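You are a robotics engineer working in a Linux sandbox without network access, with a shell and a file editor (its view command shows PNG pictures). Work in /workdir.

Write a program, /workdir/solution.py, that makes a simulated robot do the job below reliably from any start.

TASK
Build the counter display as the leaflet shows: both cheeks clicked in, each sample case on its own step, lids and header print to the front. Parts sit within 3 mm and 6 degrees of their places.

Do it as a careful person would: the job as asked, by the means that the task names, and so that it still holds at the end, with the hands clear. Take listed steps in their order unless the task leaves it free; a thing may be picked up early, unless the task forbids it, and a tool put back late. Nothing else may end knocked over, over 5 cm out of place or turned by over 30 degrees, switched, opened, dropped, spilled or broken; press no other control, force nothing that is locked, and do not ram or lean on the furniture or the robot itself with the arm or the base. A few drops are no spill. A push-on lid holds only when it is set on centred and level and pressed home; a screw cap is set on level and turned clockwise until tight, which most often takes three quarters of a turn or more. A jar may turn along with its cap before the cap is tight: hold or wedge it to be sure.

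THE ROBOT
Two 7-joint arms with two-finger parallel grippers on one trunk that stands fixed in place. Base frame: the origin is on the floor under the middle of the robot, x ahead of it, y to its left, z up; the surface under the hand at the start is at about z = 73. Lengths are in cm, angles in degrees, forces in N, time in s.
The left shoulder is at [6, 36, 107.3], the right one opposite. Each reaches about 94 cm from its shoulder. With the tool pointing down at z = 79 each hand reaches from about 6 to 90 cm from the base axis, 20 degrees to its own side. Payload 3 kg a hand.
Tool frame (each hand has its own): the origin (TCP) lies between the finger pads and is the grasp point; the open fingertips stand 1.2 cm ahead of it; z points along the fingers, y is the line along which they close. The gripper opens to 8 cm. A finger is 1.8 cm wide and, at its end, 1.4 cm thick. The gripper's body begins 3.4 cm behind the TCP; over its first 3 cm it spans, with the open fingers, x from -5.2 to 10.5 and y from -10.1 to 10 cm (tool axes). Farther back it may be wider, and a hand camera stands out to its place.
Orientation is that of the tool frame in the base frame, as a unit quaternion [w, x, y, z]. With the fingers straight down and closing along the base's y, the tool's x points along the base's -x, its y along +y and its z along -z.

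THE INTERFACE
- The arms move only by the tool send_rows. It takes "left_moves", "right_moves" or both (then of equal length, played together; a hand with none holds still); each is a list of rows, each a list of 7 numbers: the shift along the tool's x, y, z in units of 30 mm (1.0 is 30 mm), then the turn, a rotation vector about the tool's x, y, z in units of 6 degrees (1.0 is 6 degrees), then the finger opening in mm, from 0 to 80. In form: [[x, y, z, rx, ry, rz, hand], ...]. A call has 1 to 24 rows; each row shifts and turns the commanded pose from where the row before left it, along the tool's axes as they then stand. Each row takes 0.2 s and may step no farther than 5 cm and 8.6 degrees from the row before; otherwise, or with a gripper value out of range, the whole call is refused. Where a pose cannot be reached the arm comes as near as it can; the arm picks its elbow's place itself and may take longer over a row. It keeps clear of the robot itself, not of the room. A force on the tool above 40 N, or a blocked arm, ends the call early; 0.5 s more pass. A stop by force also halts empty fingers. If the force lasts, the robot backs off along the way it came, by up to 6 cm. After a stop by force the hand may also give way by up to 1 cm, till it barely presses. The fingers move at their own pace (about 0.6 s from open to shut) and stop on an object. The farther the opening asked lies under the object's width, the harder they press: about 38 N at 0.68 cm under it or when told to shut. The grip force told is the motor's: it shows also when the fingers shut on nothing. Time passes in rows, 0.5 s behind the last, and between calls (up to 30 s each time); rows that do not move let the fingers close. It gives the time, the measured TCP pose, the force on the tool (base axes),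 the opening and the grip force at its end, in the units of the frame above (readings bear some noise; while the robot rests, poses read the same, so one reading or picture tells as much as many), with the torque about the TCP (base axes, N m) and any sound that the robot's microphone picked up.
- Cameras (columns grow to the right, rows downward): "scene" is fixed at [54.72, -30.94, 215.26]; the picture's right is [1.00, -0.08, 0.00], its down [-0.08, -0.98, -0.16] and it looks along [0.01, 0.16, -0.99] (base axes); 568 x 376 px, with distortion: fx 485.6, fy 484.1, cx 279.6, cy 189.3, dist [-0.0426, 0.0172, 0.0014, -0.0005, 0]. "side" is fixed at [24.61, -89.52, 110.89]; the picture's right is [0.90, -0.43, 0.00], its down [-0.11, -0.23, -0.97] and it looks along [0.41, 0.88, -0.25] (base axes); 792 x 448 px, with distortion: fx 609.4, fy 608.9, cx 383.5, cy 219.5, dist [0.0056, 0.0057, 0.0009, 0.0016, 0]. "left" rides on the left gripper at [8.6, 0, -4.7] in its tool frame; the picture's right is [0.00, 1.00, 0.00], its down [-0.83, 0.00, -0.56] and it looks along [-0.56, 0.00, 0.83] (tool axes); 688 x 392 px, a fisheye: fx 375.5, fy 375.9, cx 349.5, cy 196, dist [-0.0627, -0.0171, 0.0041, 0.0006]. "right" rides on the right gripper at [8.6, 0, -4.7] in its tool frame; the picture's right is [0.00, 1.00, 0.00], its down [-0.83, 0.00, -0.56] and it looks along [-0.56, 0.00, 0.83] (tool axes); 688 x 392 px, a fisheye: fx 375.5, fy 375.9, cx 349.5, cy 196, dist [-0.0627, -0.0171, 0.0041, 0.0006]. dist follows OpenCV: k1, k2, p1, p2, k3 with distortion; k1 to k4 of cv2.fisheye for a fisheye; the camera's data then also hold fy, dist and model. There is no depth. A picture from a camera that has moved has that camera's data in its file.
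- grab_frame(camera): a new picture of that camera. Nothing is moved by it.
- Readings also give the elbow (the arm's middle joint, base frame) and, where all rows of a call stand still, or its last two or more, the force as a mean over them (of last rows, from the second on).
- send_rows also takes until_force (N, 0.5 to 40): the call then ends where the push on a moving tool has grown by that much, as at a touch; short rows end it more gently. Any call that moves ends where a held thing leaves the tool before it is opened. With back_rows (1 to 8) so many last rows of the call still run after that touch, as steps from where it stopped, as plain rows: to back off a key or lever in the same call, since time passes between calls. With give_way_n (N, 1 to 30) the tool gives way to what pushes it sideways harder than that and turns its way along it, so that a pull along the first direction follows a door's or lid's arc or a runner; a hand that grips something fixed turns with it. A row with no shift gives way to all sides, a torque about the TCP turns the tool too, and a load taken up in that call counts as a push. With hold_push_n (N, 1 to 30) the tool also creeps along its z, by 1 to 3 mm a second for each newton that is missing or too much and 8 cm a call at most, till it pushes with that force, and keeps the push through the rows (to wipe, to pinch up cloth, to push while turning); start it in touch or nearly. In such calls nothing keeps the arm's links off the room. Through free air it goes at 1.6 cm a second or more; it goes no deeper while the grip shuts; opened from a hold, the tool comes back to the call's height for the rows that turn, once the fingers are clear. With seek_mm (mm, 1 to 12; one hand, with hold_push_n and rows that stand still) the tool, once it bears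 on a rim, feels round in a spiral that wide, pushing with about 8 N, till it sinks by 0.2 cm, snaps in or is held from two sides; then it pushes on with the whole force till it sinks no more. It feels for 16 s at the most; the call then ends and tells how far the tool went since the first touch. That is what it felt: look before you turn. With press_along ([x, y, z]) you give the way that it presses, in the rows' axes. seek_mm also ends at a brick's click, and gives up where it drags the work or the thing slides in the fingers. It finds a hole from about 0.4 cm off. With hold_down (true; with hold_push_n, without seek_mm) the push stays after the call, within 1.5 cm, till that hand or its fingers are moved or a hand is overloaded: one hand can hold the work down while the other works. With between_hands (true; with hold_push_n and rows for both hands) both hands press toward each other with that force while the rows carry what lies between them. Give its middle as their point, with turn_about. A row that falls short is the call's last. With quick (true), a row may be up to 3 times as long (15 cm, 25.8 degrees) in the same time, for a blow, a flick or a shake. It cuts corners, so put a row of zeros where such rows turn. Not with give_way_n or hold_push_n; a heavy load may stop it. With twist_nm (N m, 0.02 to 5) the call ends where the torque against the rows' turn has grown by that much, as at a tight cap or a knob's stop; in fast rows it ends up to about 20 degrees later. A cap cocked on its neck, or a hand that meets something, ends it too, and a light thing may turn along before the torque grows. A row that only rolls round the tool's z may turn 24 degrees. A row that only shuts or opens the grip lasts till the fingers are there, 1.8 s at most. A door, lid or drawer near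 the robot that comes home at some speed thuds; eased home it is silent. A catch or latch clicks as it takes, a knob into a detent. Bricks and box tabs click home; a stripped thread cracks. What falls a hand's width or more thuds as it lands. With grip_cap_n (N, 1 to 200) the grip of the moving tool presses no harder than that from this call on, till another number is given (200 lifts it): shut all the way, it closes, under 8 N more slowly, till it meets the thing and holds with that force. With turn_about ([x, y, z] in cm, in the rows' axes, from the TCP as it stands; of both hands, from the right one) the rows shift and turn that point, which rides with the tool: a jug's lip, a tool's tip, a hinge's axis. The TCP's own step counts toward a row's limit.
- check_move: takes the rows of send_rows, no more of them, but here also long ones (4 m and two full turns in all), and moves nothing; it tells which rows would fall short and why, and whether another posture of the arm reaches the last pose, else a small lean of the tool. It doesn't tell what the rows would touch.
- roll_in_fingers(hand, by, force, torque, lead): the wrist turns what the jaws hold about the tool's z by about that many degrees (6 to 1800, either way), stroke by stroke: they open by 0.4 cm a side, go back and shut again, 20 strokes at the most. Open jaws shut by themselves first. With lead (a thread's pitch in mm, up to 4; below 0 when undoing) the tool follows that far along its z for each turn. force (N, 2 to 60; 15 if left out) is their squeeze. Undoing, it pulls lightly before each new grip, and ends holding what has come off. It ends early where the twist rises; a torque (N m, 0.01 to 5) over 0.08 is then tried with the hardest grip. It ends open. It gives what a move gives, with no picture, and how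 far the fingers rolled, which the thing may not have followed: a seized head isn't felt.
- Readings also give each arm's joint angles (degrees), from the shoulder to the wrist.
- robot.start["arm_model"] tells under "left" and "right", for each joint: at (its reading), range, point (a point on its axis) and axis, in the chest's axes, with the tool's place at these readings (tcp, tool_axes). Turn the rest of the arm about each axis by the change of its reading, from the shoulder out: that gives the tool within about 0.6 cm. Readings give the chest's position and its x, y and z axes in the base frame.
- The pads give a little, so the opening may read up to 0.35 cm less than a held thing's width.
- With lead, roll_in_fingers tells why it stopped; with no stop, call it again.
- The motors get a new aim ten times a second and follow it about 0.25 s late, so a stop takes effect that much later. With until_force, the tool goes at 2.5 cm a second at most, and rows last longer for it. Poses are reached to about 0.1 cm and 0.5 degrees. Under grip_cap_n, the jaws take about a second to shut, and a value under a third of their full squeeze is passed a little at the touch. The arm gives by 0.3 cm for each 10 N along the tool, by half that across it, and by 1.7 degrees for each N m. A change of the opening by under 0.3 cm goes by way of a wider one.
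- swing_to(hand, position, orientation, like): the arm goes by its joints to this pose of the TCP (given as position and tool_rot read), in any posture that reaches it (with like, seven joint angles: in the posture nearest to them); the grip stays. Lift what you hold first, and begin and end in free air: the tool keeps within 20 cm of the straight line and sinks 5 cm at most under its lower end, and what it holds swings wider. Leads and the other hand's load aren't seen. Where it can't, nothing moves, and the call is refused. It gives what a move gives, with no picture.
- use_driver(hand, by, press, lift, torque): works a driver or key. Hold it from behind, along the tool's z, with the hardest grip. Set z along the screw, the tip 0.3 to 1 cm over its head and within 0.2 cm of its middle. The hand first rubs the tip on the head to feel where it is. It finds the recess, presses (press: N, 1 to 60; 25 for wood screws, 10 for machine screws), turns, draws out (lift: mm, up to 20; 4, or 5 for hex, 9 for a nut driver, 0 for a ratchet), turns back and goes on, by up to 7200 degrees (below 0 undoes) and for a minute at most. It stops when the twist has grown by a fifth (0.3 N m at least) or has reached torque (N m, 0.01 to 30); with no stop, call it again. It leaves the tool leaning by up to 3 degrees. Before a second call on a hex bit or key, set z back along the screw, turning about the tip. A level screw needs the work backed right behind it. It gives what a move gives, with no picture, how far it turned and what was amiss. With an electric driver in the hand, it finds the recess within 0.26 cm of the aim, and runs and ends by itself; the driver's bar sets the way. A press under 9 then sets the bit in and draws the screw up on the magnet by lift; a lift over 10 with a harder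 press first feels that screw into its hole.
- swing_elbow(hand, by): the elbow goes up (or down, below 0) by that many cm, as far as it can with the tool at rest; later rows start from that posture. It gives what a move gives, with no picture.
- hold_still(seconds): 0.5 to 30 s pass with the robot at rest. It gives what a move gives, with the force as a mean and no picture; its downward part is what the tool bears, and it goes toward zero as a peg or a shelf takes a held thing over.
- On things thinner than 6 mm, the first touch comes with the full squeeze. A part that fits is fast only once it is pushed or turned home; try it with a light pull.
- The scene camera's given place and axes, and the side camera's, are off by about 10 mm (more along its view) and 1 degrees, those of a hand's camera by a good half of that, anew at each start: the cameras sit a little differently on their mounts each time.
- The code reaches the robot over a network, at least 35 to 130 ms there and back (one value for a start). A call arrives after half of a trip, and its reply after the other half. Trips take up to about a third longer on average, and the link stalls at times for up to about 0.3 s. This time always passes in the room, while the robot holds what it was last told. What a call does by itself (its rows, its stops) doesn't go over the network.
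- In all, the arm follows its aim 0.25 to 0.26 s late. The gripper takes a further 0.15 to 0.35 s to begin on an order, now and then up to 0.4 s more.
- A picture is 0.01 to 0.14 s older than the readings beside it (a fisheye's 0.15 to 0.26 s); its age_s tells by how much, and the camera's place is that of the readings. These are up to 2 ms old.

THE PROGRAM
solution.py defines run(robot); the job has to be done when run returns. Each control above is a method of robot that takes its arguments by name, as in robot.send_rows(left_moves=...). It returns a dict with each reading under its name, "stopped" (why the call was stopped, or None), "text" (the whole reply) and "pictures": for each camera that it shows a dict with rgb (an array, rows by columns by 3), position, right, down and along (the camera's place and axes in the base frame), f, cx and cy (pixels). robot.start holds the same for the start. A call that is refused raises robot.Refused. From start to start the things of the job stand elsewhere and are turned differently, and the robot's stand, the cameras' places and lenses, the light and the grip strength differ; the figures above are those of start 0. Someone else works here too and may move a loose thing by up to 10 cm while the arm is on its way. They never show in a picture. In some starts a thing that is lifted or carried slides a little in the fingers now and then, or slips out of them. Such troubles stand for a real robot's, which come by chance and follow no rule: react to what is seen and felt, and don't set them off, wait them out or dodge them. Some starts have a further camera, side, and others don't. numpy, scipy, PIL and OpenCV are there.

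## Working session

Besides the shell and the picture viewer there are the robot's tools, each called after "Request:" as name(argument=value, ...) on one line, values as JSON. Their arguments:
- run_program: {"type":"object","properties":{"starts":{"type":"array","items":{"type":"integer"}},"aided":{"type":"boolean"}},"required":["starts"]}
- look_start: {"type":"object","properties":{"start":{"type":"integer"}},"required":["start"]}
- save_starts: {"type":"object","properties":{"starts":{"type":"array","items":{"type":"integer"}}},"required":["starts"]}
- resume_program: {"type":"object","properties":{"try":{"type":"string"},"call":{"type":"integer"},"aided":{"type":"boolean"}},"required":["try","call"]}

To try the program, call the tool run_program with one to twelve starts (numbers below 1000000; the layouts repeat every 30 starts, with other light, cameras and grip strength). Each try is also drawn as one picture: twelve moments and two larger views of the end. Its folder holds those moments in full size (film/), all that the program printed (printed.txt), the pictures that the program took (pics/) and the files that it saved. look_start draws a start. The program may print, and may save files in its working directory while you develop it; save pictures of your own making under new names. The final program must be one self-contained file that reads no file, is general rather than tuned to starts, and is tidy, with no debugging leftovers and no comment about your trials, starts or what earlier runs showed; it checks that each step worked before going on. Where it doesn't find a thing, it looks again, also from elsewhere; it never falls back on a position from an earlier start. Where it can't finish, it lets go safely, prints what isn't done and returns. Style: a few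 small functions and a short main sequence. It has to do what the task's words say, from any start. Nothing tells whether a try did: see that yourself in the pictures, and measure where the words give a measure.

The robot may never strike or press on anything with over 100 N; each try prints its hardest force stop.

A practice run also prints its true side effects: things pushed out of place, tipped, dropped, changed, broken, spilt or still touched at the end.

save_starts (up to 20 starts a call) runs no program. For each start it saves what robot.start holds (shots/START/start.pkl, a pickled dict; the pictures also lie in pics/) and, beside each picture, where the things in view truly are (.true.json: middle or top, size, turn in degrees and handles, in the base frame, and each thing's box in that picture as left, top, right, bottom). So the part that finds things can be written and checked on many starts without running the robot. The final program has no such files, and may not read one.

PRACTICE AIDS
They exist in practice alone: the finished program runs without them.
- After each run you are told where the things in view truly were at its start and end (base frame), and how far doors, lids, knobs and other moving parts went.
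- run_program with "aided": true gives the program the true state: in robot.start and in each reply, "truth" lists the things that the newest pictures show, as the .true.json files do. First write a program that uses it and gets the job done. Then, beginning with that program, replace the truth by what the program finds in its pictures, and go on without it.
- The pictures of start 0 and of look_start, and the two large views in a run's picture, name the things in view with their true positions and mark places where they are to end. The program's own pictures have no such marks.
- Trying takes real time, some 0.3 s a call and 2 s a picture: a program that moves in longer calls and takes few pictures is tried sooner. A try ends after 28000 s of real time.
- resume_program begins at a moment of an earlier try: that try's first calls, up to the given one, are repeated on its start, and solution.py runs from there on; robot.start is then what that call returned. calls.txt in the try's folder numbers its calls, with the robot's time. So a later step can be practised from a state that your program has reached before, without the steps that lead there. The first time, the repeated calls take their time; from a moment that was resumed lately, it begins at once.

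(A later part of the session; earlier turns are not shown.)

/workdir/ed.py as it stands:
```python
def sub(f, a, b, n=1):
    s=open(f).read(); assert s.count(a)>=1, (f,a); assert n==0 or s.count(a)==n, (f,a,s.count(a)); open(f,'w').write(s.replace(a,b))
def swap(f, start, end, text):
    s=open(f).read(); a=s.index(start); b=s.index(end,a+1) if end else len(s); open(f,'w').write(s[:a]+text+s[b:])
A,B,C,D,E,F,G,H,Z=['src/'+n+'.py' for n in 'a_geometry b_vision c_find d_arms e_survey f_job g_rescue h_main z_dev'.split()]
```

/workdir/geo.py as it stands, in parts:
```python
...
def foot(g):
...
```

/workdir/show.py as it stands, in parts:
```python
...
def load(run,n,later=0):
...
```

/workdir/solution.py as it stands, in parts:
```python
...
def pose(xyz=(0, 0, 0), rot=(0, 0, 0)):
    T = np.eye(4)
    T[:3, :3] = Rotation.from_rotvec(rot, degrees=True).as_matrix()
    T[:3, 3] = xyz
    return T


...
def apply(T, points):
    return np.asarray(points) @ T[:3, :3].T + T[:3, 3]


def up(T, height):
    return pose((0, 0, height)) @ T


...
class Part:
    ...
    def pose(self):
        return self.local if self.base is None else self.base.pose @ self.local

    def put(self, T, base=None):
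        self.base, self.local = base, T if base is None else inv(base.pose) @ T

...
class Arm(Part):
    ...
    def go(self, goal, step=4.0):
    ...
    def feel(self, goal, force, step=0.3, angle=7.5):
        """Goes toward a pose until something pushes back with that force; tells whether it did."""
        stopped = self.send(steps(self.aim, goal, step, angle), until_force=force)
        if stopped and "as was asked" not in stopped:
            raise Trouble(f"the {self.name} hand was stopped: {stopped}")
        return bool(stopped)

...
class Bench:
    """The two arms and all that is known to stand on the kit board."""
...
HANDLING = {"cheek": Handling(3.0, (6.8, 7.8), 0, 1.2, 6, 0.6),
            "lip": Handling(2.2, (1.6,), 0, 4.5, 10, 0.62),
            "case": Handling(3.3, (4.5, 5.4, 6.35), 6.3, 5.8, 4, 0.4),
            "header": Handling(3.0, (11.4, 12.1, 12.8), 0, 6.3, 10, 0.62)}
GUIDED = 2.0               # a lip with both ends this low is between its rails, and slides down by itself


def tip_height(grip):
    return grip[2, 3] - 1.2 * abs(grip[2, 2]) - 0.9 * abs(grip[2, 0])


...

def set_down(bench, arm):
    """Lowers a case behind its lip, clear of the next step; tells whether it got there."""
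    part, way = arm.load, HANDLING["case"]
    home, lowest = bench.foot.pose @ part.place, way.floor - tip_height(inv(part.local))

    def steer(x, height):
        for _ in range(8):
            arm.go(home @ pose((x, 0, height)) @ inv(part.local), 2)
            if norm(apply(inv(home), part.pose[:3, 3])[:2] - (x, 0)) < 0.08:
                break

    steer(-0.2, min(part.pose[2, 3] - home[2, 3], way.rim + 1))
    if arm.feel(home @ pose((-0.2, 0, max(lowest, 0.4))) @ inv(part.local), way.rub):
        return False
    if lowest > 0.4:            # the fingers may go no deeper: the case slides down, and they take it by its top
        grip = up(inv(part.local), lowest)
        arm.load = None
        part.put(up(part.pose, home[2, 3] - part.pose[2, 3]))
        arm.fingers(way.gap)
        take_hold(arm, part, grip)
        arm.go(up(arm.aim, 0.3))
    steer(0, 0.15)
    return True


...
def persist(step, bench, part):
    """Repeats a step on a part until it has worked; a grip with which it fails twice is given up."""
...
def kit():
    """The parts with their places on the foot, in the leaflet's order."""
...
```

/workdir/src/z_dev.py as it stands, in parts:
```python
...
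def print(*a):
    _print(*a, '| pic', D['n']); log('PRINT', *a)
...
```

View /workdir/v/a.png

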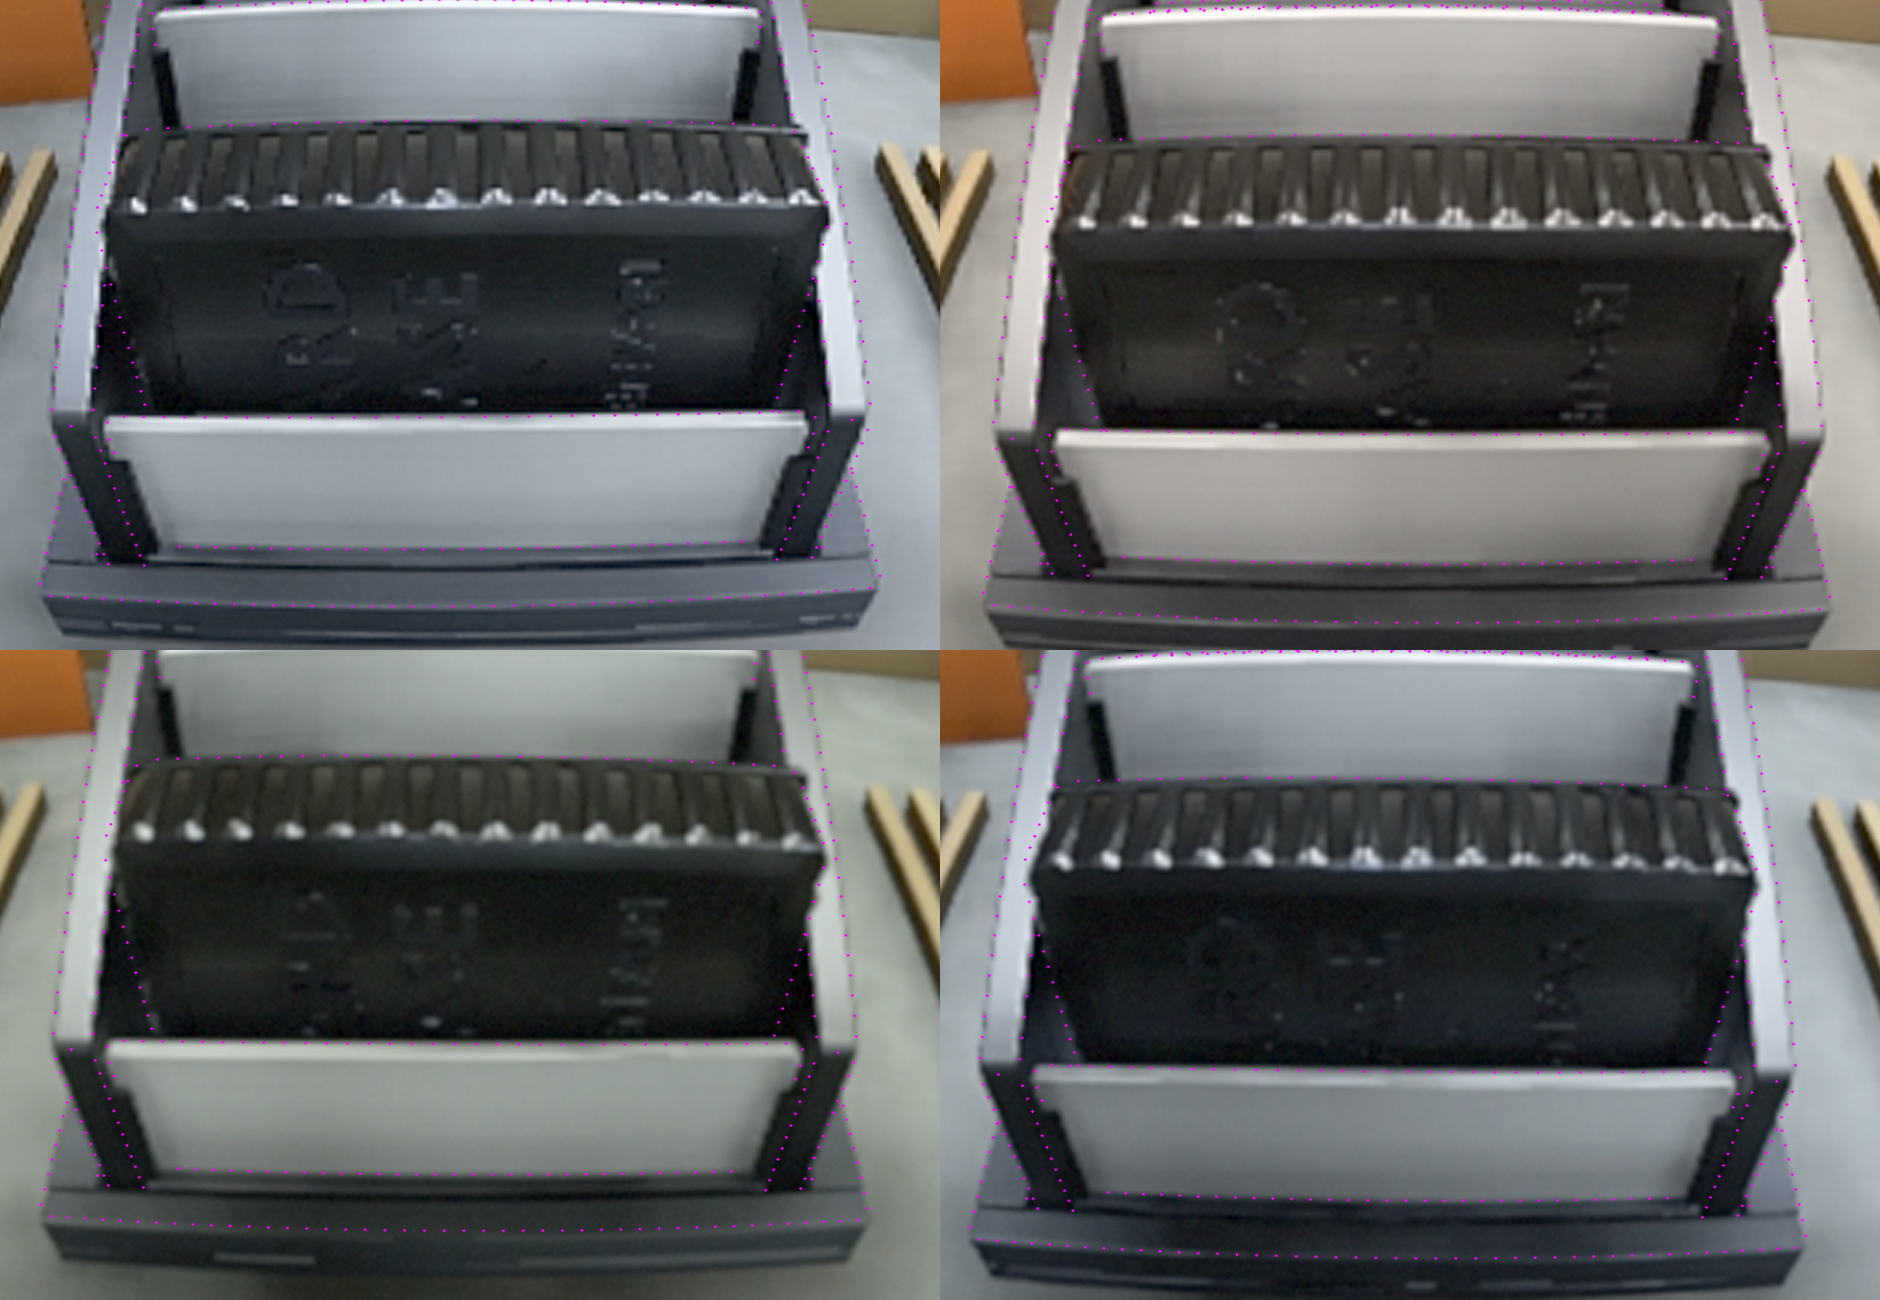

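```bash
cd /workdir; sed -n 1,135p src/d_arms.py; sed -n 366,387p runs/032_start1116/calls.txt; grep -h " insert/enter" runs/031_start1085/log.txt | sed -n 9,16p | cut -c1-220;  grep -h "set_down" runs/031_start1085/log.txt | sed -n 1,16p | cut -c1-200
```

```text
# ---------------------------------------------------------------- arms

class Arm(Part):
    """A hand: its measured pose, the pose that it is told to hold, its camera and its load."""

    def __init__(self, robot, name, side):
        super().__init__(name, None)
        self.robot, self.side, self.camera = robot, side, Camera()
        self.other, self.load, self.snaps = None, None, 0
        self.read(robot.start)
        self.aim, self.opening = self.pose, 8.0

    def read(self, reply):
        w, x, y, z = reply[f"{self.name}_tool_rot"]
        self.local = pose(reply[f"{self.name}_position"], Rotation.from_quat((x, y, z, w)).as_rotvec(degrees=True))
        self.width, self.shoulder = reply[f"{self.name}_width"], reply[f"{self.name}_joint angles"][0]
        self.shape = hand_shape(round(self.width, 1))
        self.reply = reply
        self.snaps += "snap" in reply["text"]

    def reaches(self, T, spare=0.5):
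        """Whether the wrist is within the arm's length, and the hand's lean and turn within their range."""
        wrist = T[:3, 3] - 20.7 * T[:3, 2] - (6, 36 * self.side, 107.3)
        along = wrist @ T[:3, 2]
        return (T[2, 2] < 0.1 and norm(wrist) > 28 and math.hypot(along, norm(wrist - along * T[:3, 2]) - 8.8) < 71.9 - spare
                and -125 < -self.side * heading(T) < 170)

    def send(self, poses, **options):
        """Plays the poses as rows.  Returns why the robot stopped early, or None."""
        for first in range(0, len(poses), 24):
            rows = []
            for T in poses[first:first + 24]:
                rows.append([*map(float, six(inv(self.aim) @ T) / (3, 3, 3, 6, 6, 6)), 10.0 * self.opening])
                self.aim = T
            self.read(self.robot.send_rows(**{f"{self.name}_moves": rows}, **options))
            stopped = self.reply["stopped"] or ("out of reach" if "out of reach" in self.reply["text"] else None)
            # Rows are relative, so an aim drawn toward the reading makes the next move take out the miss.
            miss = six(inv(self.aim) @ self.pose) * (1 if stopped else 0.6)
            self.aim = self.aim @ pose(miss[:3], miss[3:])
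            self.check_load()
            if stopped:
                return stopped
        return None

    def check_load(self):
        if self.load and self.width < 0.4 * self.load.shape.size[0]:
            part, self.load = self.load, None
            part.put(part.pose)
            raise Trouble(f"the {part.name} slipped out of the {self.name} hand")

    def go(self, goal, step=4.0):
        stopped = self.send(steps(self.aim, goal, step))
        if stopped == "out of reach" and norm(goal[:3, 3] - self.pose[:3, 3]) > 0.3:
            stopped = self.send(steps(self.aim, goal, step))
        if stopped == "out of reach" and norm(goal[:3, 3] - self.pose[:3, 3]) > 3:
            raise OutOfReach(f"the {self.name} hand does not reach far enough")
        if stopped and stopped != "out of reach":
            raise Trouble(f"the {self.name} hand was stopped: {stopped}")

    def settle(self, goal):
        """Comes down onto a pose in short moves, each of which takes out some of the last one's miss."""
        for height in (0.6, 0.3, 0):
            self.go(up(goal, height), 2.0)

    def feel(self, goal, force, step=0.3, angle=7.5):
        """Goes toward a pose until something pushes back with that force; tells whether it did."""
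        stopped = self.send(steps(self.aim, goal, step, angle), until_force=force)
        if stopped and "as was asked" not in stopped:
            raise Trouble(f"the {self.name} hand was stopped: {stopped}")
        return bool(stopped)

    def lower(self, depth, force, step=0.3):
        return self.feel(up(self.aim, -depth), force, step)

    def fingers(self, opening):
        self.opening = opening
        self.send([self.aim] * 4)

    def by_joints(self, control, **arguments):
        try:
            self.read(control(hand=self.name, **arguments))
        except self.robot.Refused as refusal:
            raise OutOfReach(f"the {self.name} arm cannot swing there") from refusal
        self.aim = self.pose

    def raise_elbow(self):
        """Brings up an elbow that has drifted sideways, toward the end of the shoulder's range."""
        if abs(self.shoulder) > 50:
            self.by_joints(self.robot.swing_elbow, by=30)

    def swing(self, goal):
        """Goes to a pose by its joints, into the posture of the start; this frees a wrist that is at its stops."""
        x, y, z, w = Rotation.from_matrix(goal[:3, :3]).as_quat().tolist()
        self.by_joints(self.robot.swing_to, position=goal[:3, 3].tolist(), orientation=[w, x, y, z],
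                       like=self.robot.start[f"{self.name}_joint angles"])

    def picture(self):
        self.read(self.robot.hold_still(seconds=0.5))
        self.check_load()
        return View(self.robot.grab_frame(camera=self.name)["pictures"][self.name], self, self.other)


class Bench:
    """The two arms and all that is known to stand on the kit board."""

    def __init__(self, robot):
        self.arms = {side: Arm(robot, name, side) for name, side in (("left", 1), ("right", -1))}
        self.arms[1].other, self.arms[-1].other = self.arms[-1], self.arms[1]
        self.foot = Part("foot", FOOT, pose((62, 0, BOARD)))
        self.parts, self.board, self.rails = [self.foot], self.foot.pose, []

    def room(self, arm, T, sag=0.0):
        """How near a hand at that pose comes to the parts and the board, with its load hanging that much low."""
        others, bodies = [part for part in self.parts if part is not arm.load], [(arm.shape, T)]
        if arm.load:
            bodies.append((arm.load.shape, up(T @ arm.load.local, -sag)))
        return min(min(clearance(shape, at, others), apply(at, shape.points)[:, 2].min() - BOARD - 1)
                   for shape, at in bodies)

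    def route(self, arm, goal):
        """The corners of the lowest way to a pose that is clear, if it can be so also for a load that slides."""
        if not arm.reaches(goal, -3):
            raise OutOfReach(f"the {arm.name} hand does not reach far enough")
        start = arm.aim
        for sag, rise in itertools.product((2.2, 1, 0), np.arange(0, 36, 1.5)):
            level = min(start[2, 3], goal[2, 3]) + rise
            a, b = (up(T, max(0, level - T[2, 3])) for T in (start, goal))
            if (all(arm.reaches(T, 0) or np.allclose(T, end) for T, end in ((a, start), (b, goal)))
                    and all(self.room(arm, T, sag) > 1.2 for T in [a] + steps(a, b, 2, 10))):
                return [T for T, last in ((a, start), (b, a), (goal, b)) if not np.allclose(T, last, atol=1e-3)]
        raise OutOfReach(f"no clear way for the {arm.name} hand")

    def travel(self, arm, goal):
366 526.9 s send_rows
367 528.7 s send_rows
368 530.5 s send_rows
369 531.4 s send_rows
370 532.2 s send_rows
371 534.1 s send_rows
372 535.3 s send_rows
373 536.4 s hold_still
374 536.6 s grab_frame
375 540.0 s send_rows
376 541.3 s hold_still
377 541.4 s grab_frame
378 544.1 s swing_elbow
379 546.5 s send_rows
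380 547.6 s hold_still
381 547.7 s grab_frame
382 551.4 s send_rows
383 552.5 s hold_still
384 552.7 s grab_frame
385 553.7 s send_rows
386 556.4 s send_rows
387 558.2 s send_rows
    r insert/enter 1  [ 67.23 -11.48  85.34] e [ 0.04 -0.02  0.04  0.06 -0.2   0.12] F [-0.2, 0.7, -2.5] [0.01, 0.03, -0.05] w 0.79 t 149.9 
    r insert/enter 5 {'until_force': 3} [ 67.19 -11.44  83.96] e [-0.    0.02 -0.04  0.08 -0.09  0.01] F [-0.3, 0.5, -0.8] [0.03, 0.07, -0.02] w 0.79 t 151.4 
    r insert/enter 12 {'until_force': 3} [ 66.67 -11.44  84.04] e [0.38 0.03 0.04 0.08 0.03 0.01] F [0.8, 0.2, -1.2] [0.07, 0.05, -0.06] w 0.79 t 154.0 ['stopped in row 10 (right hand): touch']
    r insert/enter 4 {'until_force': 5} [ 67.1  -11.47  83.73] e [-0.16 -0.01  0.3   0.23 -1.23 -0.2 ] F [-0.1, 0.9, -2.1] [0.02, 0.04, 0.03] w 0.79 t 155.4 ['stopped in row 4 (right hand): touch']
    r insert/enter 2  [ 67.03 -11.56  85.87] e [ 0.04 -0.05 -0.03  0.05  0.01  0.09] F [0.3, -1.0, -2.0] [0.05, 0.04, -0.02] w 0.79 t 170.0 
    r insert/enter 1  [ 67.   -11.51  85.63] e [0.01 0.   0.03 0.17 0.01 0.1 ] F [0.2, -0.7, -1.7] [0.01, 0.05, 0.0] w 0.79 t 170.7 
    r insert/enter 1  [ 67.02 -11.5   85.33] e [ 0.03  0.01  0.03  0.19  0.01 -0.01] F [-0.3, 0.5, -1.9] [0.01, 0.03, 0.02] w 0.79 t 171.5 
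    r insert/enter 5 {'until_force': 3} [ 67.   -11.46  84.01] e [ 0.01  0.05  0.01 -0.27  0.23 -0.08] F [0.2, 0.8, -2.4] [0.0, 0.04, -0.06] w 0.79 t 173.2 
    r insert/set_down 2  [59.2  -4.47 88.48] e [ 0.01  0.04  0.05 -0.25  0.16  0.01] F [0.5, 0.9, -0.5] [0.06, -0.02, -0.01] w 2.43 t 537.1 
    r insert/set_down 17 {'until_force': 4} [59.2  -4.49 83.42] e [ 0.01  0.02 -0.08  0.24  0.16  0.01] F [0.8, -0.3, -0.7] [0.01, 0.01, 0.01] w 2.43 t 541.0 
    r insert/set_down 4  [59.19 -4.49 83.43] e [-0.01  0.01 -0.02  0.1   0.06  0.01] F [-1.1, 0.3, -0.5] [0.02, 0.02, -0.03] w 3.24 t 542.8 
    r insert/set_down 4  [59.19 -4.49 83.43] e [-0.    0.   -0.01  0.04 -0.14  0.  ] F [-1.2, 0.6, 0.3] [0.02, -0.01, -0.03] w 2.45 t 544.5 
    r insert/set_down 1  [59.2  -4.47 83.72] e [ 0.01  0.02 -0.01  0.02  0.11  0.  ] F [0.7, 0.2, -1.2] [-0.01, -0.02, 0.01] w 2.45 t 545.3 
    r insert/set_down 1  [59.36 -4.45 83.63] e [-0.03  0.05  0.05 -0.41 -0.32  0.01] F [-0.3, 0.1, -0.7] [0.0, -0.01, 0.02] w 2.45 t 546.1 
    l insert/set_down 1  [59.17 -4.4  83.75] e [-0.03  0.04 -0.05 -0.   -0.   -0.3 ] F [0.2, 0.8, -1.2] [0.03, -0.01, -0.03] w 2.44 t 569.2 
    l insert/set_down 1 {'until_force': 4} [59.18 -4.41 83.95] e [-0.02  0.03  0.04 -0.   -0.    0.18] F [0.3, 0.6, -0.1] [-0.01, 0.02, 0.0] w 2.44 t 570.0 
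    l insert/set_down 1  [59.45 -4.47 83.67] e [ 0.05 -0.03  0.01 -0.   -0.    0.18] F [-0.3, 0.4, -1.2] [0.0, 0.04, 0.0] w 2.44 t 570.7 
    r insert/set_down 1  [59.2  -4.41 83.79] e [-0.01  0.02 -0.    0.08  0.41 -0.13] F [-1.3, -0.1, -0.9] [-0.03, -0.01, 0.03] w 2.44 t 595.0 
    r insert/set_down 1 {'until_force': 4} [59.2  -4.44 83.86] e [-0.01 -0.01 -0.01  0.   -0.16 -0.13] F [-1.5, -0.6, -0.2] [0.04, -0.03, 0.03] w 2.44 t 595.7 
    r insert/set_down 1  [59.36 -4.34 83.56] e [-0.05  0.09 -0.06  0.   -0.16 -0.13] F [0.5, 0.0, -0.2] [-0.01, 0.0, 0.0] w 2.44 t 596.5 
    r insert/set_down 1  [59.36 -4.44 83.68] e [-0.05 -0.01  0.06  0.   -0.16 -0.13] F [-1.0, 0.4, -1.0] [-0.02, 0.0, 0.02] w 2.44 t 597.3 
    r insert/set_down 1  [59.17 -4.47 83.84] e [-0.03  0.03 -0.01 -0.08 -0.16 -0.1 ] F [0.4, 0.9, 0.3] [-0.01, 0.0, 0.01] w 2.46 t 619.6 
    r insert/set_down 1 {'until_force': 4} [59.15 -4.46 83.91] e [-0.05  0.04  0.01  0.   -0.24 -0.1 ] F [0.2, 0.1, -0.2] [-0.02, 0.01, 0.04] w 2.46 t 620.4 
    r insert/set_down 1  [59.4  -4.49 83.68] e [ 0.    0.01  0.03 -0.08 -0.16 -0.26] F [-1.1, -0.1, -0.7] [0.01, 0.03, 0.0] w 2.46 t 621.1 
```

```bash
cd /workdir; cp solution.py old/solution032.py; cat build.sh; cat stage.sh; grep -n "^pic\|GRIP" runs/031_start1085/log.txt | sed -n 68,84p; grep -n grab_frame runs/031_start1085/calls.txt | sed -n 55,62p; python - <<'E'
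import json
t=json.load(open('shots/1116/pics/000_scene.true.json'))
for x in (t['things'] if isinstance(t,dict) else t):
    if 'case' in x['name'] or 'foot' in x['name'] or 'cheek' in x['name']: print(x)
E
```

```text
cd /workdir
if [ "$1" = final ]; then cat src/[a-y]_*.py > solution.py; else cat src/[a-z]_*.py > solution.py; fi
python -m pyflakes solution.py 2>/dev/null; python -c "import ast;ast.parse(open('solution.py').read())"; wc -l solution.py
cd /workdir; cat src/[a-z]_*.py x3.py > solution.py; echo "$1" >> solution.py; python -m pyflakes solution.py 2>/dev/null; python -c "import ast;ast.parse(open('solution.py').read())"
493:pic 58 left pick t 431.3
507:pic 59 right insert/gauge t 445.5
508:pic 60 left insert/gauge t 446.6
527:pic 61 right inspect t 465.0
528:pic 62 left inspect t 466.1
535:GRIP white lip left [0.  0.  2.8] tips 1.60 lean 0 cpu 0.0
538:pic 63 left pick t 471.4
552:pic 64 right insert/gauge t 485.8
553:pic 65 left insert/gauge t 486.9
572:pic 66 right inspect t 506.3
573:pic 67 left inspect t 507.4
580:pic 68 right read_face t 512.5
587:GRIP black case right [0.  0.  5.7] tips 4.50 lean 0 cpu 0.1
589:pic 69 right pick t 517.1
604:pic 70 right insert t 535.2
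617:pic 71 right inspect t 549.9
619:pic 72 right inspect t 554.4
291:291 406.4 s grab_frame
303:303 424.8 s grab_frame
305:305 425.9 s grab_frame
309:309 431.4 s grab_frame
320:320 445.5 s grab_frame
322:322 446.6 s grab_frame
334:334 465.1 s grab_frame
336:336 466.2 s grab_frame
{'name': 'black sample case', 'centre': [70.5, -32.5, 78.2], 'size': [12.5, 2.5, 8.0], 'yaw': -88.0, 'tilt': 0, 'foot_top_z': [74.2, 82.2], 'box': [346, 215, 386, 257]}
{'name': 'red sample case', 'centre': [82.7, -32.8, 78.2], 'size': [12.5, 2.5, 8.0], 'yaw': -92.0, 'tilt': 0, 'foot_top_z': [74.2, 82.2], 'box': [378, 192, 418, 234]}
{'name': 'yellow sample case', 'centre': [64.4, -32.2, 78.2], 'size': [12.5, 2.5, 8.0], 'yaw': -88.0, 'tilt': 0, 'foot_top_z': [74.2, 82.2], 'box': [329, 227, 367, 268]}
{'name': 'green sample case', 'centre': [76.6, -32.4, 78.2], 'size': [12.5, 2.5, 8.0], 'yaw': -92.0, 'tilt': 0, 'foot_top_z': [74.2, 82.2], 'box': [362, 203, 401, 245]}
{'name': 'blue sample case', 'centre': [58.3, -32.9, 78.2], 'size': [12.5, 2.5, 8.0], 'yaw': -88.0, 'tilt': 0, 'foot_top_z': [74.2, 82.2], 'box': [319, 241, 352, 283]}
{'name': 'left cheek', 'centre': [71.8, 9.8, 82.0], 'size': [1.2, 21.3, 15.6], 'yaw': -90.0, 'tilt': 0, 'foot_top_z': [74.2, 89.8], 'box': [254, 89, 314, 149]}
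{'name': 'right cheek', 'centre': [71.8, -18.8, 82.0], 'size': [1.2, 21.3, 15.6], 'yaw': -90.0, 'tilt': 0, 'foot_top_z': [74.2, 89.8], 'box': [313, 165, 377, 218]}
{'name': 'stepped display foot', 'centre': [72.8, -4.5, 79.1], 'size': [17.6, 23.2, 9.8], 'yaw': -90.0, 'tilt': 0, 'foot_top_z': [74.2, 84.0], 'box': [267, 118, 358, 205]}
```

```bash
cd /workdir; grep -n grab_frame runs/031_start1085/calls.txt | sed -n 67,69p; python - <<'E'
from ed import *
sub(F,'''def set_down(bench, arm):
    """Lowers a case behind its lip, clear of the next step; tells whether it got there."""
    part, way = arm.load, HANDLING["case"]
    home, lowest = bench.foot.pose @ part.place, way.floor - tip_height(inv(part.local))

    def steer(x, height):
        for _ in range(8):
            arm.go(home @ pose((x, 0, height)) @ inv(part.local), 2)
            if norm(apply(inv(home), part.pose[:3, 3])[:2] - (x, 0)) < 0.08:
                break

    steer(-0.2, min(part.pose[2, 3] - home[2, 3], way.rim + 1))
''','''def steer(arm, goal):
    """Takes the load to a pose, in as many moves as it needs to be right over it."""
    for _ in range(8):
        arm.go(goal @ inv(arm.load.local), 2)
        if norm((arm.load.pose - goal)[:2, 3]) < 0.08:
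            break


def midway(arm, goal):
    """Feels for both cheeks with a held case; gives the goal shifted to the middle, if the play is as it should be."""
    part, walls = arm.load, []
    for side in (1, -1):
        steer(arm, goal @ pose((0, walls[0] - PLAY / 2 if walls else 0, 0)))
        if not arm.feel(goal @ pose((0, side * PLAY, 0)) @ inv(part.local), 2, 0.06):
            return goal
        walls.append(apply(inv(goal), part.pose[:3, 3])[1])
    log('WALLS', part.name, np.array(walls), 'play %.2f mid %.2f' % (walls[0] - walls[1], np.mean(walls)))
    return goal @ pose((0, np.mean(walls), 0)) if abs(walls[0] - walls[1] - PLAY) < 0.3 else goal


def set_down(bench, arm):
    """Lowers a case behind its lip, clear of the next step, and centres it; tells whether it got there."""
    part, way = arm.load, HANDLING["case"]
    home, lowest = bench.foot.pose @ part.place, way.floor - tip_height(inv(part.local))
    steer(arm, home @ pose((-0.2, 0, min(part.pose[2, 3] - home[2, 3], way.rim + 1))))
''')
sub(F,"    steer(0, 0.15)\n","    steer(arm, midway(arm, up(home, 0.15)))\n")
sub(F,"slides down by itself\n","slides down by itself\nPLAY = 0.9                 # how far a hand can shift a case from one cheek to the other\n")
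import pickle,numpy as np
ps,arms=pickle.load(open('runs/031_start1085/p068.pkl','rb'))['state']
ps0,_=pickle.load(open('runs/031_start1085/p019.pkl','rb'))['state']
print([p[0] for p in ps],[p[2] for p in ps])
open('x4.py','w').write('''
STATE=%r
CAMS=%r
def run(robot):
    bench=Bench(robot); cheeks,lips,cases,header=kit(); parts=cheeks+lips+cases+[header]
    bench.foot.local=np.array(STATE['foot']); bench.board=bench.foot.pose; bench.parts=[bench.foot]+parts
    for p in cheeks+lips: p.base=bench.foot; p.local=p.place; p.clicked=True
    for p in cases+[header]: p.put(np.array(STATE[p.name])); p.origin=p.pose
    for a in bench.arms.values(): a.camera.local=np.array(CAMS[a.name]); a.opening=min(8,a.width)
    for p in cases: persist(put_in,bench,p)
'''%({n:T.tolist() for n,T,b in ps},{h:c.tolist() for h,(T,w,c) in arms.items()}))
E
cat src/[a-z]_*.py x4.py > solution.py; python -m pyflakes solution.py; grep -n "PLAY\b" src/*.py | grep -v "_PLAY" | cut -c1-120; grep -n "steer" src/*.py | cut -c1-100
```

```text
367:367 507.5 s grab_frame
370:370 512.5 s grab_frame
373:373 517.2 s grab_frame
['foot', 'left cheek', 'right cheek', 'white lip', 'white lip', 'white lip', 'white lip', 'blue case', 'green case', 'yellow case', 'red case', 'black case', 'white lip', 'header'] [None, 'foot', 'foot', 'foot', 'foot', 'foot', 'foot', None, None, None, None, None, 'foot', None]
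src/f_job.py:14:PLAY = 0.9                 # how far a hand can shift a case from one cheek to the other
src/f_job.py:193:        steer(arm, goal @ pose((0, walls[0] - PLAY / 2 if walls else 0, 0)))
src/f_job.py:194:        if not arm.feel(goal @ pose((0, side * PLAY, 0)) @ inv(part.local), 2, 0.06):
src/f_job.py:198:    return goal @ pose((0, np.mean(walls), 0)) if abs(walls[0] - walls[1] - PLAY) < 0.3 else goal
src/f_job.py:181:def steer(arm, goal):
src/f_job.py:193:        steer(arm, goal @ pose((0, walls[0] - PLAY / 2 if walls else 0, 0)))
src/f_job.py:205:    steer(arm, home @ pose((-0.2, 0, min(part.pose[2, 3] - home[2, 3], way.rim + 1)
src/f_job.py:215:    steer(arm, midway(arm, up(home, 0.15)))
python3.13: No module named pyflakes
```

Request:
resume_program(try="031_start1085", call=367, aided=true)

```text
start 1085: the program ran to its end; ended at 761 s after 180 calls; force stops 0; side effects: none; picture: runs/034_start1085/film.png
truly, at the start (base frame, cm): display lip middle [53.3, 23.0, 76.1], turned -90.0 degrees; display lip middle [57.9, 23.0, 76.1], turned -90.0 degrees; display lip middle [62.5, 23.0, 76.1], turned -90.0 degrees; display lip middle [67.1, 23.0, 76.1], turned -90.0 degrees; display lip middle [71.7, 23.0, 76.1], turned -90.0 degrees; black sample case middle [65.5, -32.5, 78.2], turned -88.0 degrees; red sample case middle [77.7, -32.9, 78.2], turned -92.0 degrees; yellow sample case middle [59.4, -32.2, 78.2], turned -88.0 degrees; green sample case middle [71.6, -32.4, 78.2], turned -92.0 degrees; blue sample case middle [53.3, -32.9, 78.2], turned -88.0 degrees; header card middle [77.1, 23.0, 81.8], turned -90.0 degrees; left cheek middle [66.8, 9.8, 82.0], turned -90.0 degrees; right cheek middle [66.8,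 -18.8, 82.0], turned -90.0 degrees; stepped display foot middle [67.8, -4.5, 79.1], turned -90.0 degrees; display kit board middle [65.8, -4.5, 74.8], turned -90.0 degrees
truly, at the end (base frame, cm): display lip middle [73.3, -4.5, 85.9], turned -90.0 degrees; display lip middle [69.3, -4.4, 83.9], turned -90.0 degrees; display lip middle [65.3, -4.5, 81.9], turned -90.0 degrees; display lip middle [61.3, -4.5, 79.9], turned -90.0 degrees; display lip middle [57.3, -4.5, 77.9], turned -90.0 degrees; black sample case middle [59.4, -4.6, 80.0], turned -90.0 degrees; red sample case middle [63.4, -4.6, 82.0], turned -90.0 degrees; yellow sample case middle [67.4, -4.5, 84.0], turned -90.0 degrees; green sample case middle [71.3, -4.5, 86.0], turned -91.0 degrees; blue sample case middle [75.3, -4.5, 88.0], turned -90.0 degrees; header card middle [77.0, 13.8, 81.8], turned -90.0 degrees; left cheek middle [67.3, 2.3, 82.6], turned -90.0 degrees; right cheek middle [67.4, -11.3, 82.6], turned -90.0 degrees; stepped display foot middle [67.3, -4.5, 79.1], turned -90.0 degrees; display kit board middle [65.8, -4.5, 74.8], turned -90.0 degrees; reject base with a missing corner middle [37.0, 66.0, 86.1], turned 98.0 degrees
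```

```bash
cd /workdir; grep -E "WALLS|TRACK inspect|until_force': 2\}" runs/034_start1085/log.txt | sed -E 's/\] \[[^]]*\] w/] w/; s/ +/ /g' | cut -c1-190
```

```text
 r insert/set_down 16 {'until_force': 2} [59.35 -4.1 83.51] e [-0.04 -0.48 -0.06 -0. -0.16 -0.08] F [-0.2, 0.0, -0.3] w 2.45 t 548.6 ['stopped in row 11 (right hand): touch']
 r insert/set_down 15 {'until_force': 2} [59.43 -4.84 83.66] e [ 0.04 0.58 0.09 0.08 0.41 -0.08] F [0.4, 0.6, 0.7] w 2.45 t 551.6 ['stopped in row 9 (right hand): touch']
WALLS black case [ 0.42 -0.31] play 0.73 mid 0.06
TRACK inspect foot moved [-0.02 -0.05 0. 0. 0. 0.03] err [ 0.07 -0.04 0. -0.05 0. ] sup 0.86
TRACK inspect black case moved [ 0. -0.04 -0. 0. 0. -0. ] err [-0.03 0.02 -0. -0.06 0. ] sup 0.72
 r insert/set_down 15 {'until_force': 2} [63.36 -4.14 85.62] e [ 0. -0.51 -0.06 -0.09 -0.16 -0.18] F [0.1, -0.8, -0.7] w 2.43 t 600.8 ['stopped in row 8 (right hand): touch']
 r insert/set_down 14 {'until_force': 2} [63.46 -4.89 85.73] e [0.1 0.54 0.05 0.24 0.16 0.14] F [0.3, -0.1, 0.4] w 2.43 t 604.3 ['stopped in row 7 (right hand): touch']
WALLS red case [ 0.38 -0.33] play 0.71 mid 0.02
TRACK inspect foot moved [ 0.03 -0.02 -0. 0. 0. 0.07] err [ 0.09 -0.03 0. 0.09 0. ] sup 0.87
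TRACK inspect red case moved [ 0.01 -0.05 -0. 0. -0. 0.01] err [-0.01 0.02 -0. 0.1 0. ] sup 0.87
 r insert/set_down 16 {'until_force': 2} [67.42 -4.16 87.68] e [ 0.06 -0.52 -0.03 -0.08 0.24 -0. ] F [-0.5, -0.5, -0.8] w 2.42 t 649.9 ['stopped in row 8 (right hand): touch']
 r insert/set_down 15 {'until_force': 2} [67.3 -4.89 87.8 ] e [-0.06 0.55 0.09 0.25 -0.4 -0. ] F [0.5, 0.3, -1.1] w 2.42 t 652.8 ['stopped in row 8 (right hand): touch']
WALLS yellow case [ 0.37 -0.32] play 0.69 mid 0.03
TRACK inspect foot moved [ 0. 0.02 -0. 0. 0. 0. ] err [ 0.06 -0.02 0. 0.17 0. ] sup 0.84
TRACK inspect yellow case moved [ 0.04 0.03 -0. 0. -0. 0.16] err [ 0. 0.01 -0. 0.32 0. ] sup 0.87
 r insert/set_down 15 {'until_force': 2} [71.3 -4.48 89.73] e [-0.03 -0.85 -0.02 0.17 -0.32 -0.15] F [-0.6, -0.4, -0.8] w 2.46 t 698.5 ['stopped in row 4 (right hand): touch']
 r insert/set_down 9 {'until_force': 2} [71.32 -5.13 89.8 ] e [-0.02 0.3 0.05 0.17 0. 0.17] F [1.3, 1.4, -1.0] w 2.46 t 701.5 ['stopped in row 8 (right hand): touch']
WALLS green case [ 0.07 -0.58] play 0.65 mid -0.26
TRACK inspect foot moved [ 0.02 0.01 0. 0. 0. -0.16] err [ 0.05 -0.02 0. 0.16 0. ] sup 0.84
TRACK inspect green case moved [-0.02 -0.02 -0. 0. -0. -0.45] err [ 0.03 -0.03 0. 0.7 0. ] sup 0.76
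 r insert/set_down 15 {'until_force': 2} [75.25 -4.12 91.75] e [-0.02 -0.53 -0.02 -0. -0.16 0.15] F [0.1, 0.0, -1.5] w 2.44 t 748.1 ['stopped in row 9 (right hand): touch']
 r insert/set_down 15 {'until_force': 2} [75.29 -4.79 91.83] e [ 0.01 0.6 0.06 0.08 -0.08 -0.25] F [0.2, 0.2, -0.2] w 2.44 t 751.1 ['stopped in row 8 (right hand): touch']
WALLS blue case [ 0.37 -0.29] play 0.66 mid 0.04
TRACK inspect foot moved [ 0.05 0.02 -0. 0. 0. -0.07] err [ 0.03 -0. 0. 0.1 0. ] sup 0.87
TRACK inspect blue case moved [-0.01 -0.03 -0. -0. -0. 0.11] err [ 0.02 -0.02 -0. 0.21 0. ] sup 0.83
```

```bash
cd /workdir; python - <<'E'
from ed import *
swap(F,"def midway(","def set_down(",'''def midway(arm, goal):
    """Feels for both cheeks with a held case; if the two touches agree, the goal is shifted to their middle."""
    middles = [0]
    for side in (1, -1):
        steer(arm, goal @ pose((0, middles[-1], 0)))
        if not arm.feel(goal @ pose((0, side * (2 * SIDE_GAP + 0.2), 0)) @ inv(arm.load.local), 2.5, 0.06):
            return goal
        middles.append(apply(inv(goal), arm.load.pose[:3, 3])[1] - side * SIDE_GAP)
    return goal @ pose((0, np.mean(middles[1:]), 0)) if np.ptp(middles[1:]) < 0.2 else goal


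''')
sub(F,"PLAY = 0.9                 # how far a hand can shift a case from one cheek to the other\n","SIDE_GAP = 0.35            # between a centred case and each cheek\n")
E
sh build.sh final; diff old/solution032.py solution.py; python -c "import solution"; grep -c "log(" solution.py
```

```text
1635 solution.py
979a980
> SIDE_GAP = 0.35            # between a centred case and each cheek
1145a1147,1165
> def steer(arm, goal):
>     """Takes the load to a pose, in as many moves as it needs to be right over it."""
>     for _ in range(8):
>         arm.go(goal @ inv(arm.load.local), 2)
>         if norm((arm.load.pose - goal)[:2, 3]) < 0.08:
>             break
> 
> 
> def midway(arm, goal):
>     """Feels for both cheeks with a held case; if the two touches agree, the goal is shifted to their middle."""
>     middles = [0]
>     for side in (1, -1):
>         steer(arm, goal @ pose((0, middles[-1], 0)))
>         if not arm.feel(goal @ pose((0, side * (2 * SIDE_GAP + 0.2), 0)) @ inv(arm.load.local), 2.5, 0.06):
>             return goal
>         middles.append(apply(inv(goal), arm.load.pose[:3, 3])[1] - side * SIDE_GAP)
>     return goal @ pose((0, np.mean(middles[1:]), 0)) if np.ptp(middles[1:]) < 0.2 else goal
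> 
> 
1147c1167
<     """Lowers a case behind its lip, clear of the next step; tells whether it got there."""
---
>     """Lowers a case behind its lip, clear of the next step, and centres it; tells whether it got there."""
1150,1157c1170
< 
<     def steer(x, height):
<         for _ in range(8):
<             arm.go(home @ pose((x, 0, height)) @ inv(part.local), 2)
<             if norm(apply(inv(home), part.pose[:3, 3])[:2] - (x, 0)) < 0.08:
<                 break
< 
<     steer(-0.2, min(part.pose[2, 3] - home[2, 3], way.rim + 1))
---
>     steer(arm, home @ pose((-0.2, 0, min(part.pose[2, 3] - home[2, 3], way.rim + 1))))
1167c1180
<     steer(0, 0.15)
---
>     steer(arm, midway(arm, up(home, 0.15)))
1
```

```bash
cd /workdir; grep -n "log(" solution.py; python -c "
print(sorted(s%30 for s in (1088,1090,1094,1097,1100,1103,1108,1111,1116,1119)), sorted(s%30 for s in (1068,1069,1072,1074,1075,1077,1079,1082,1083,1085)))"
```

```text
529:    levels = [[math.log(np.percentile(detail[zone & seen], 70) + 0.003) for zone in zones if (zone & seen).sum() > 250]
[1, 6, 8, 9, 10, 14, 17, 20, 23, 28] [2, 3, 5, 18, 19, 22, 24, 25, 27, 29]
```

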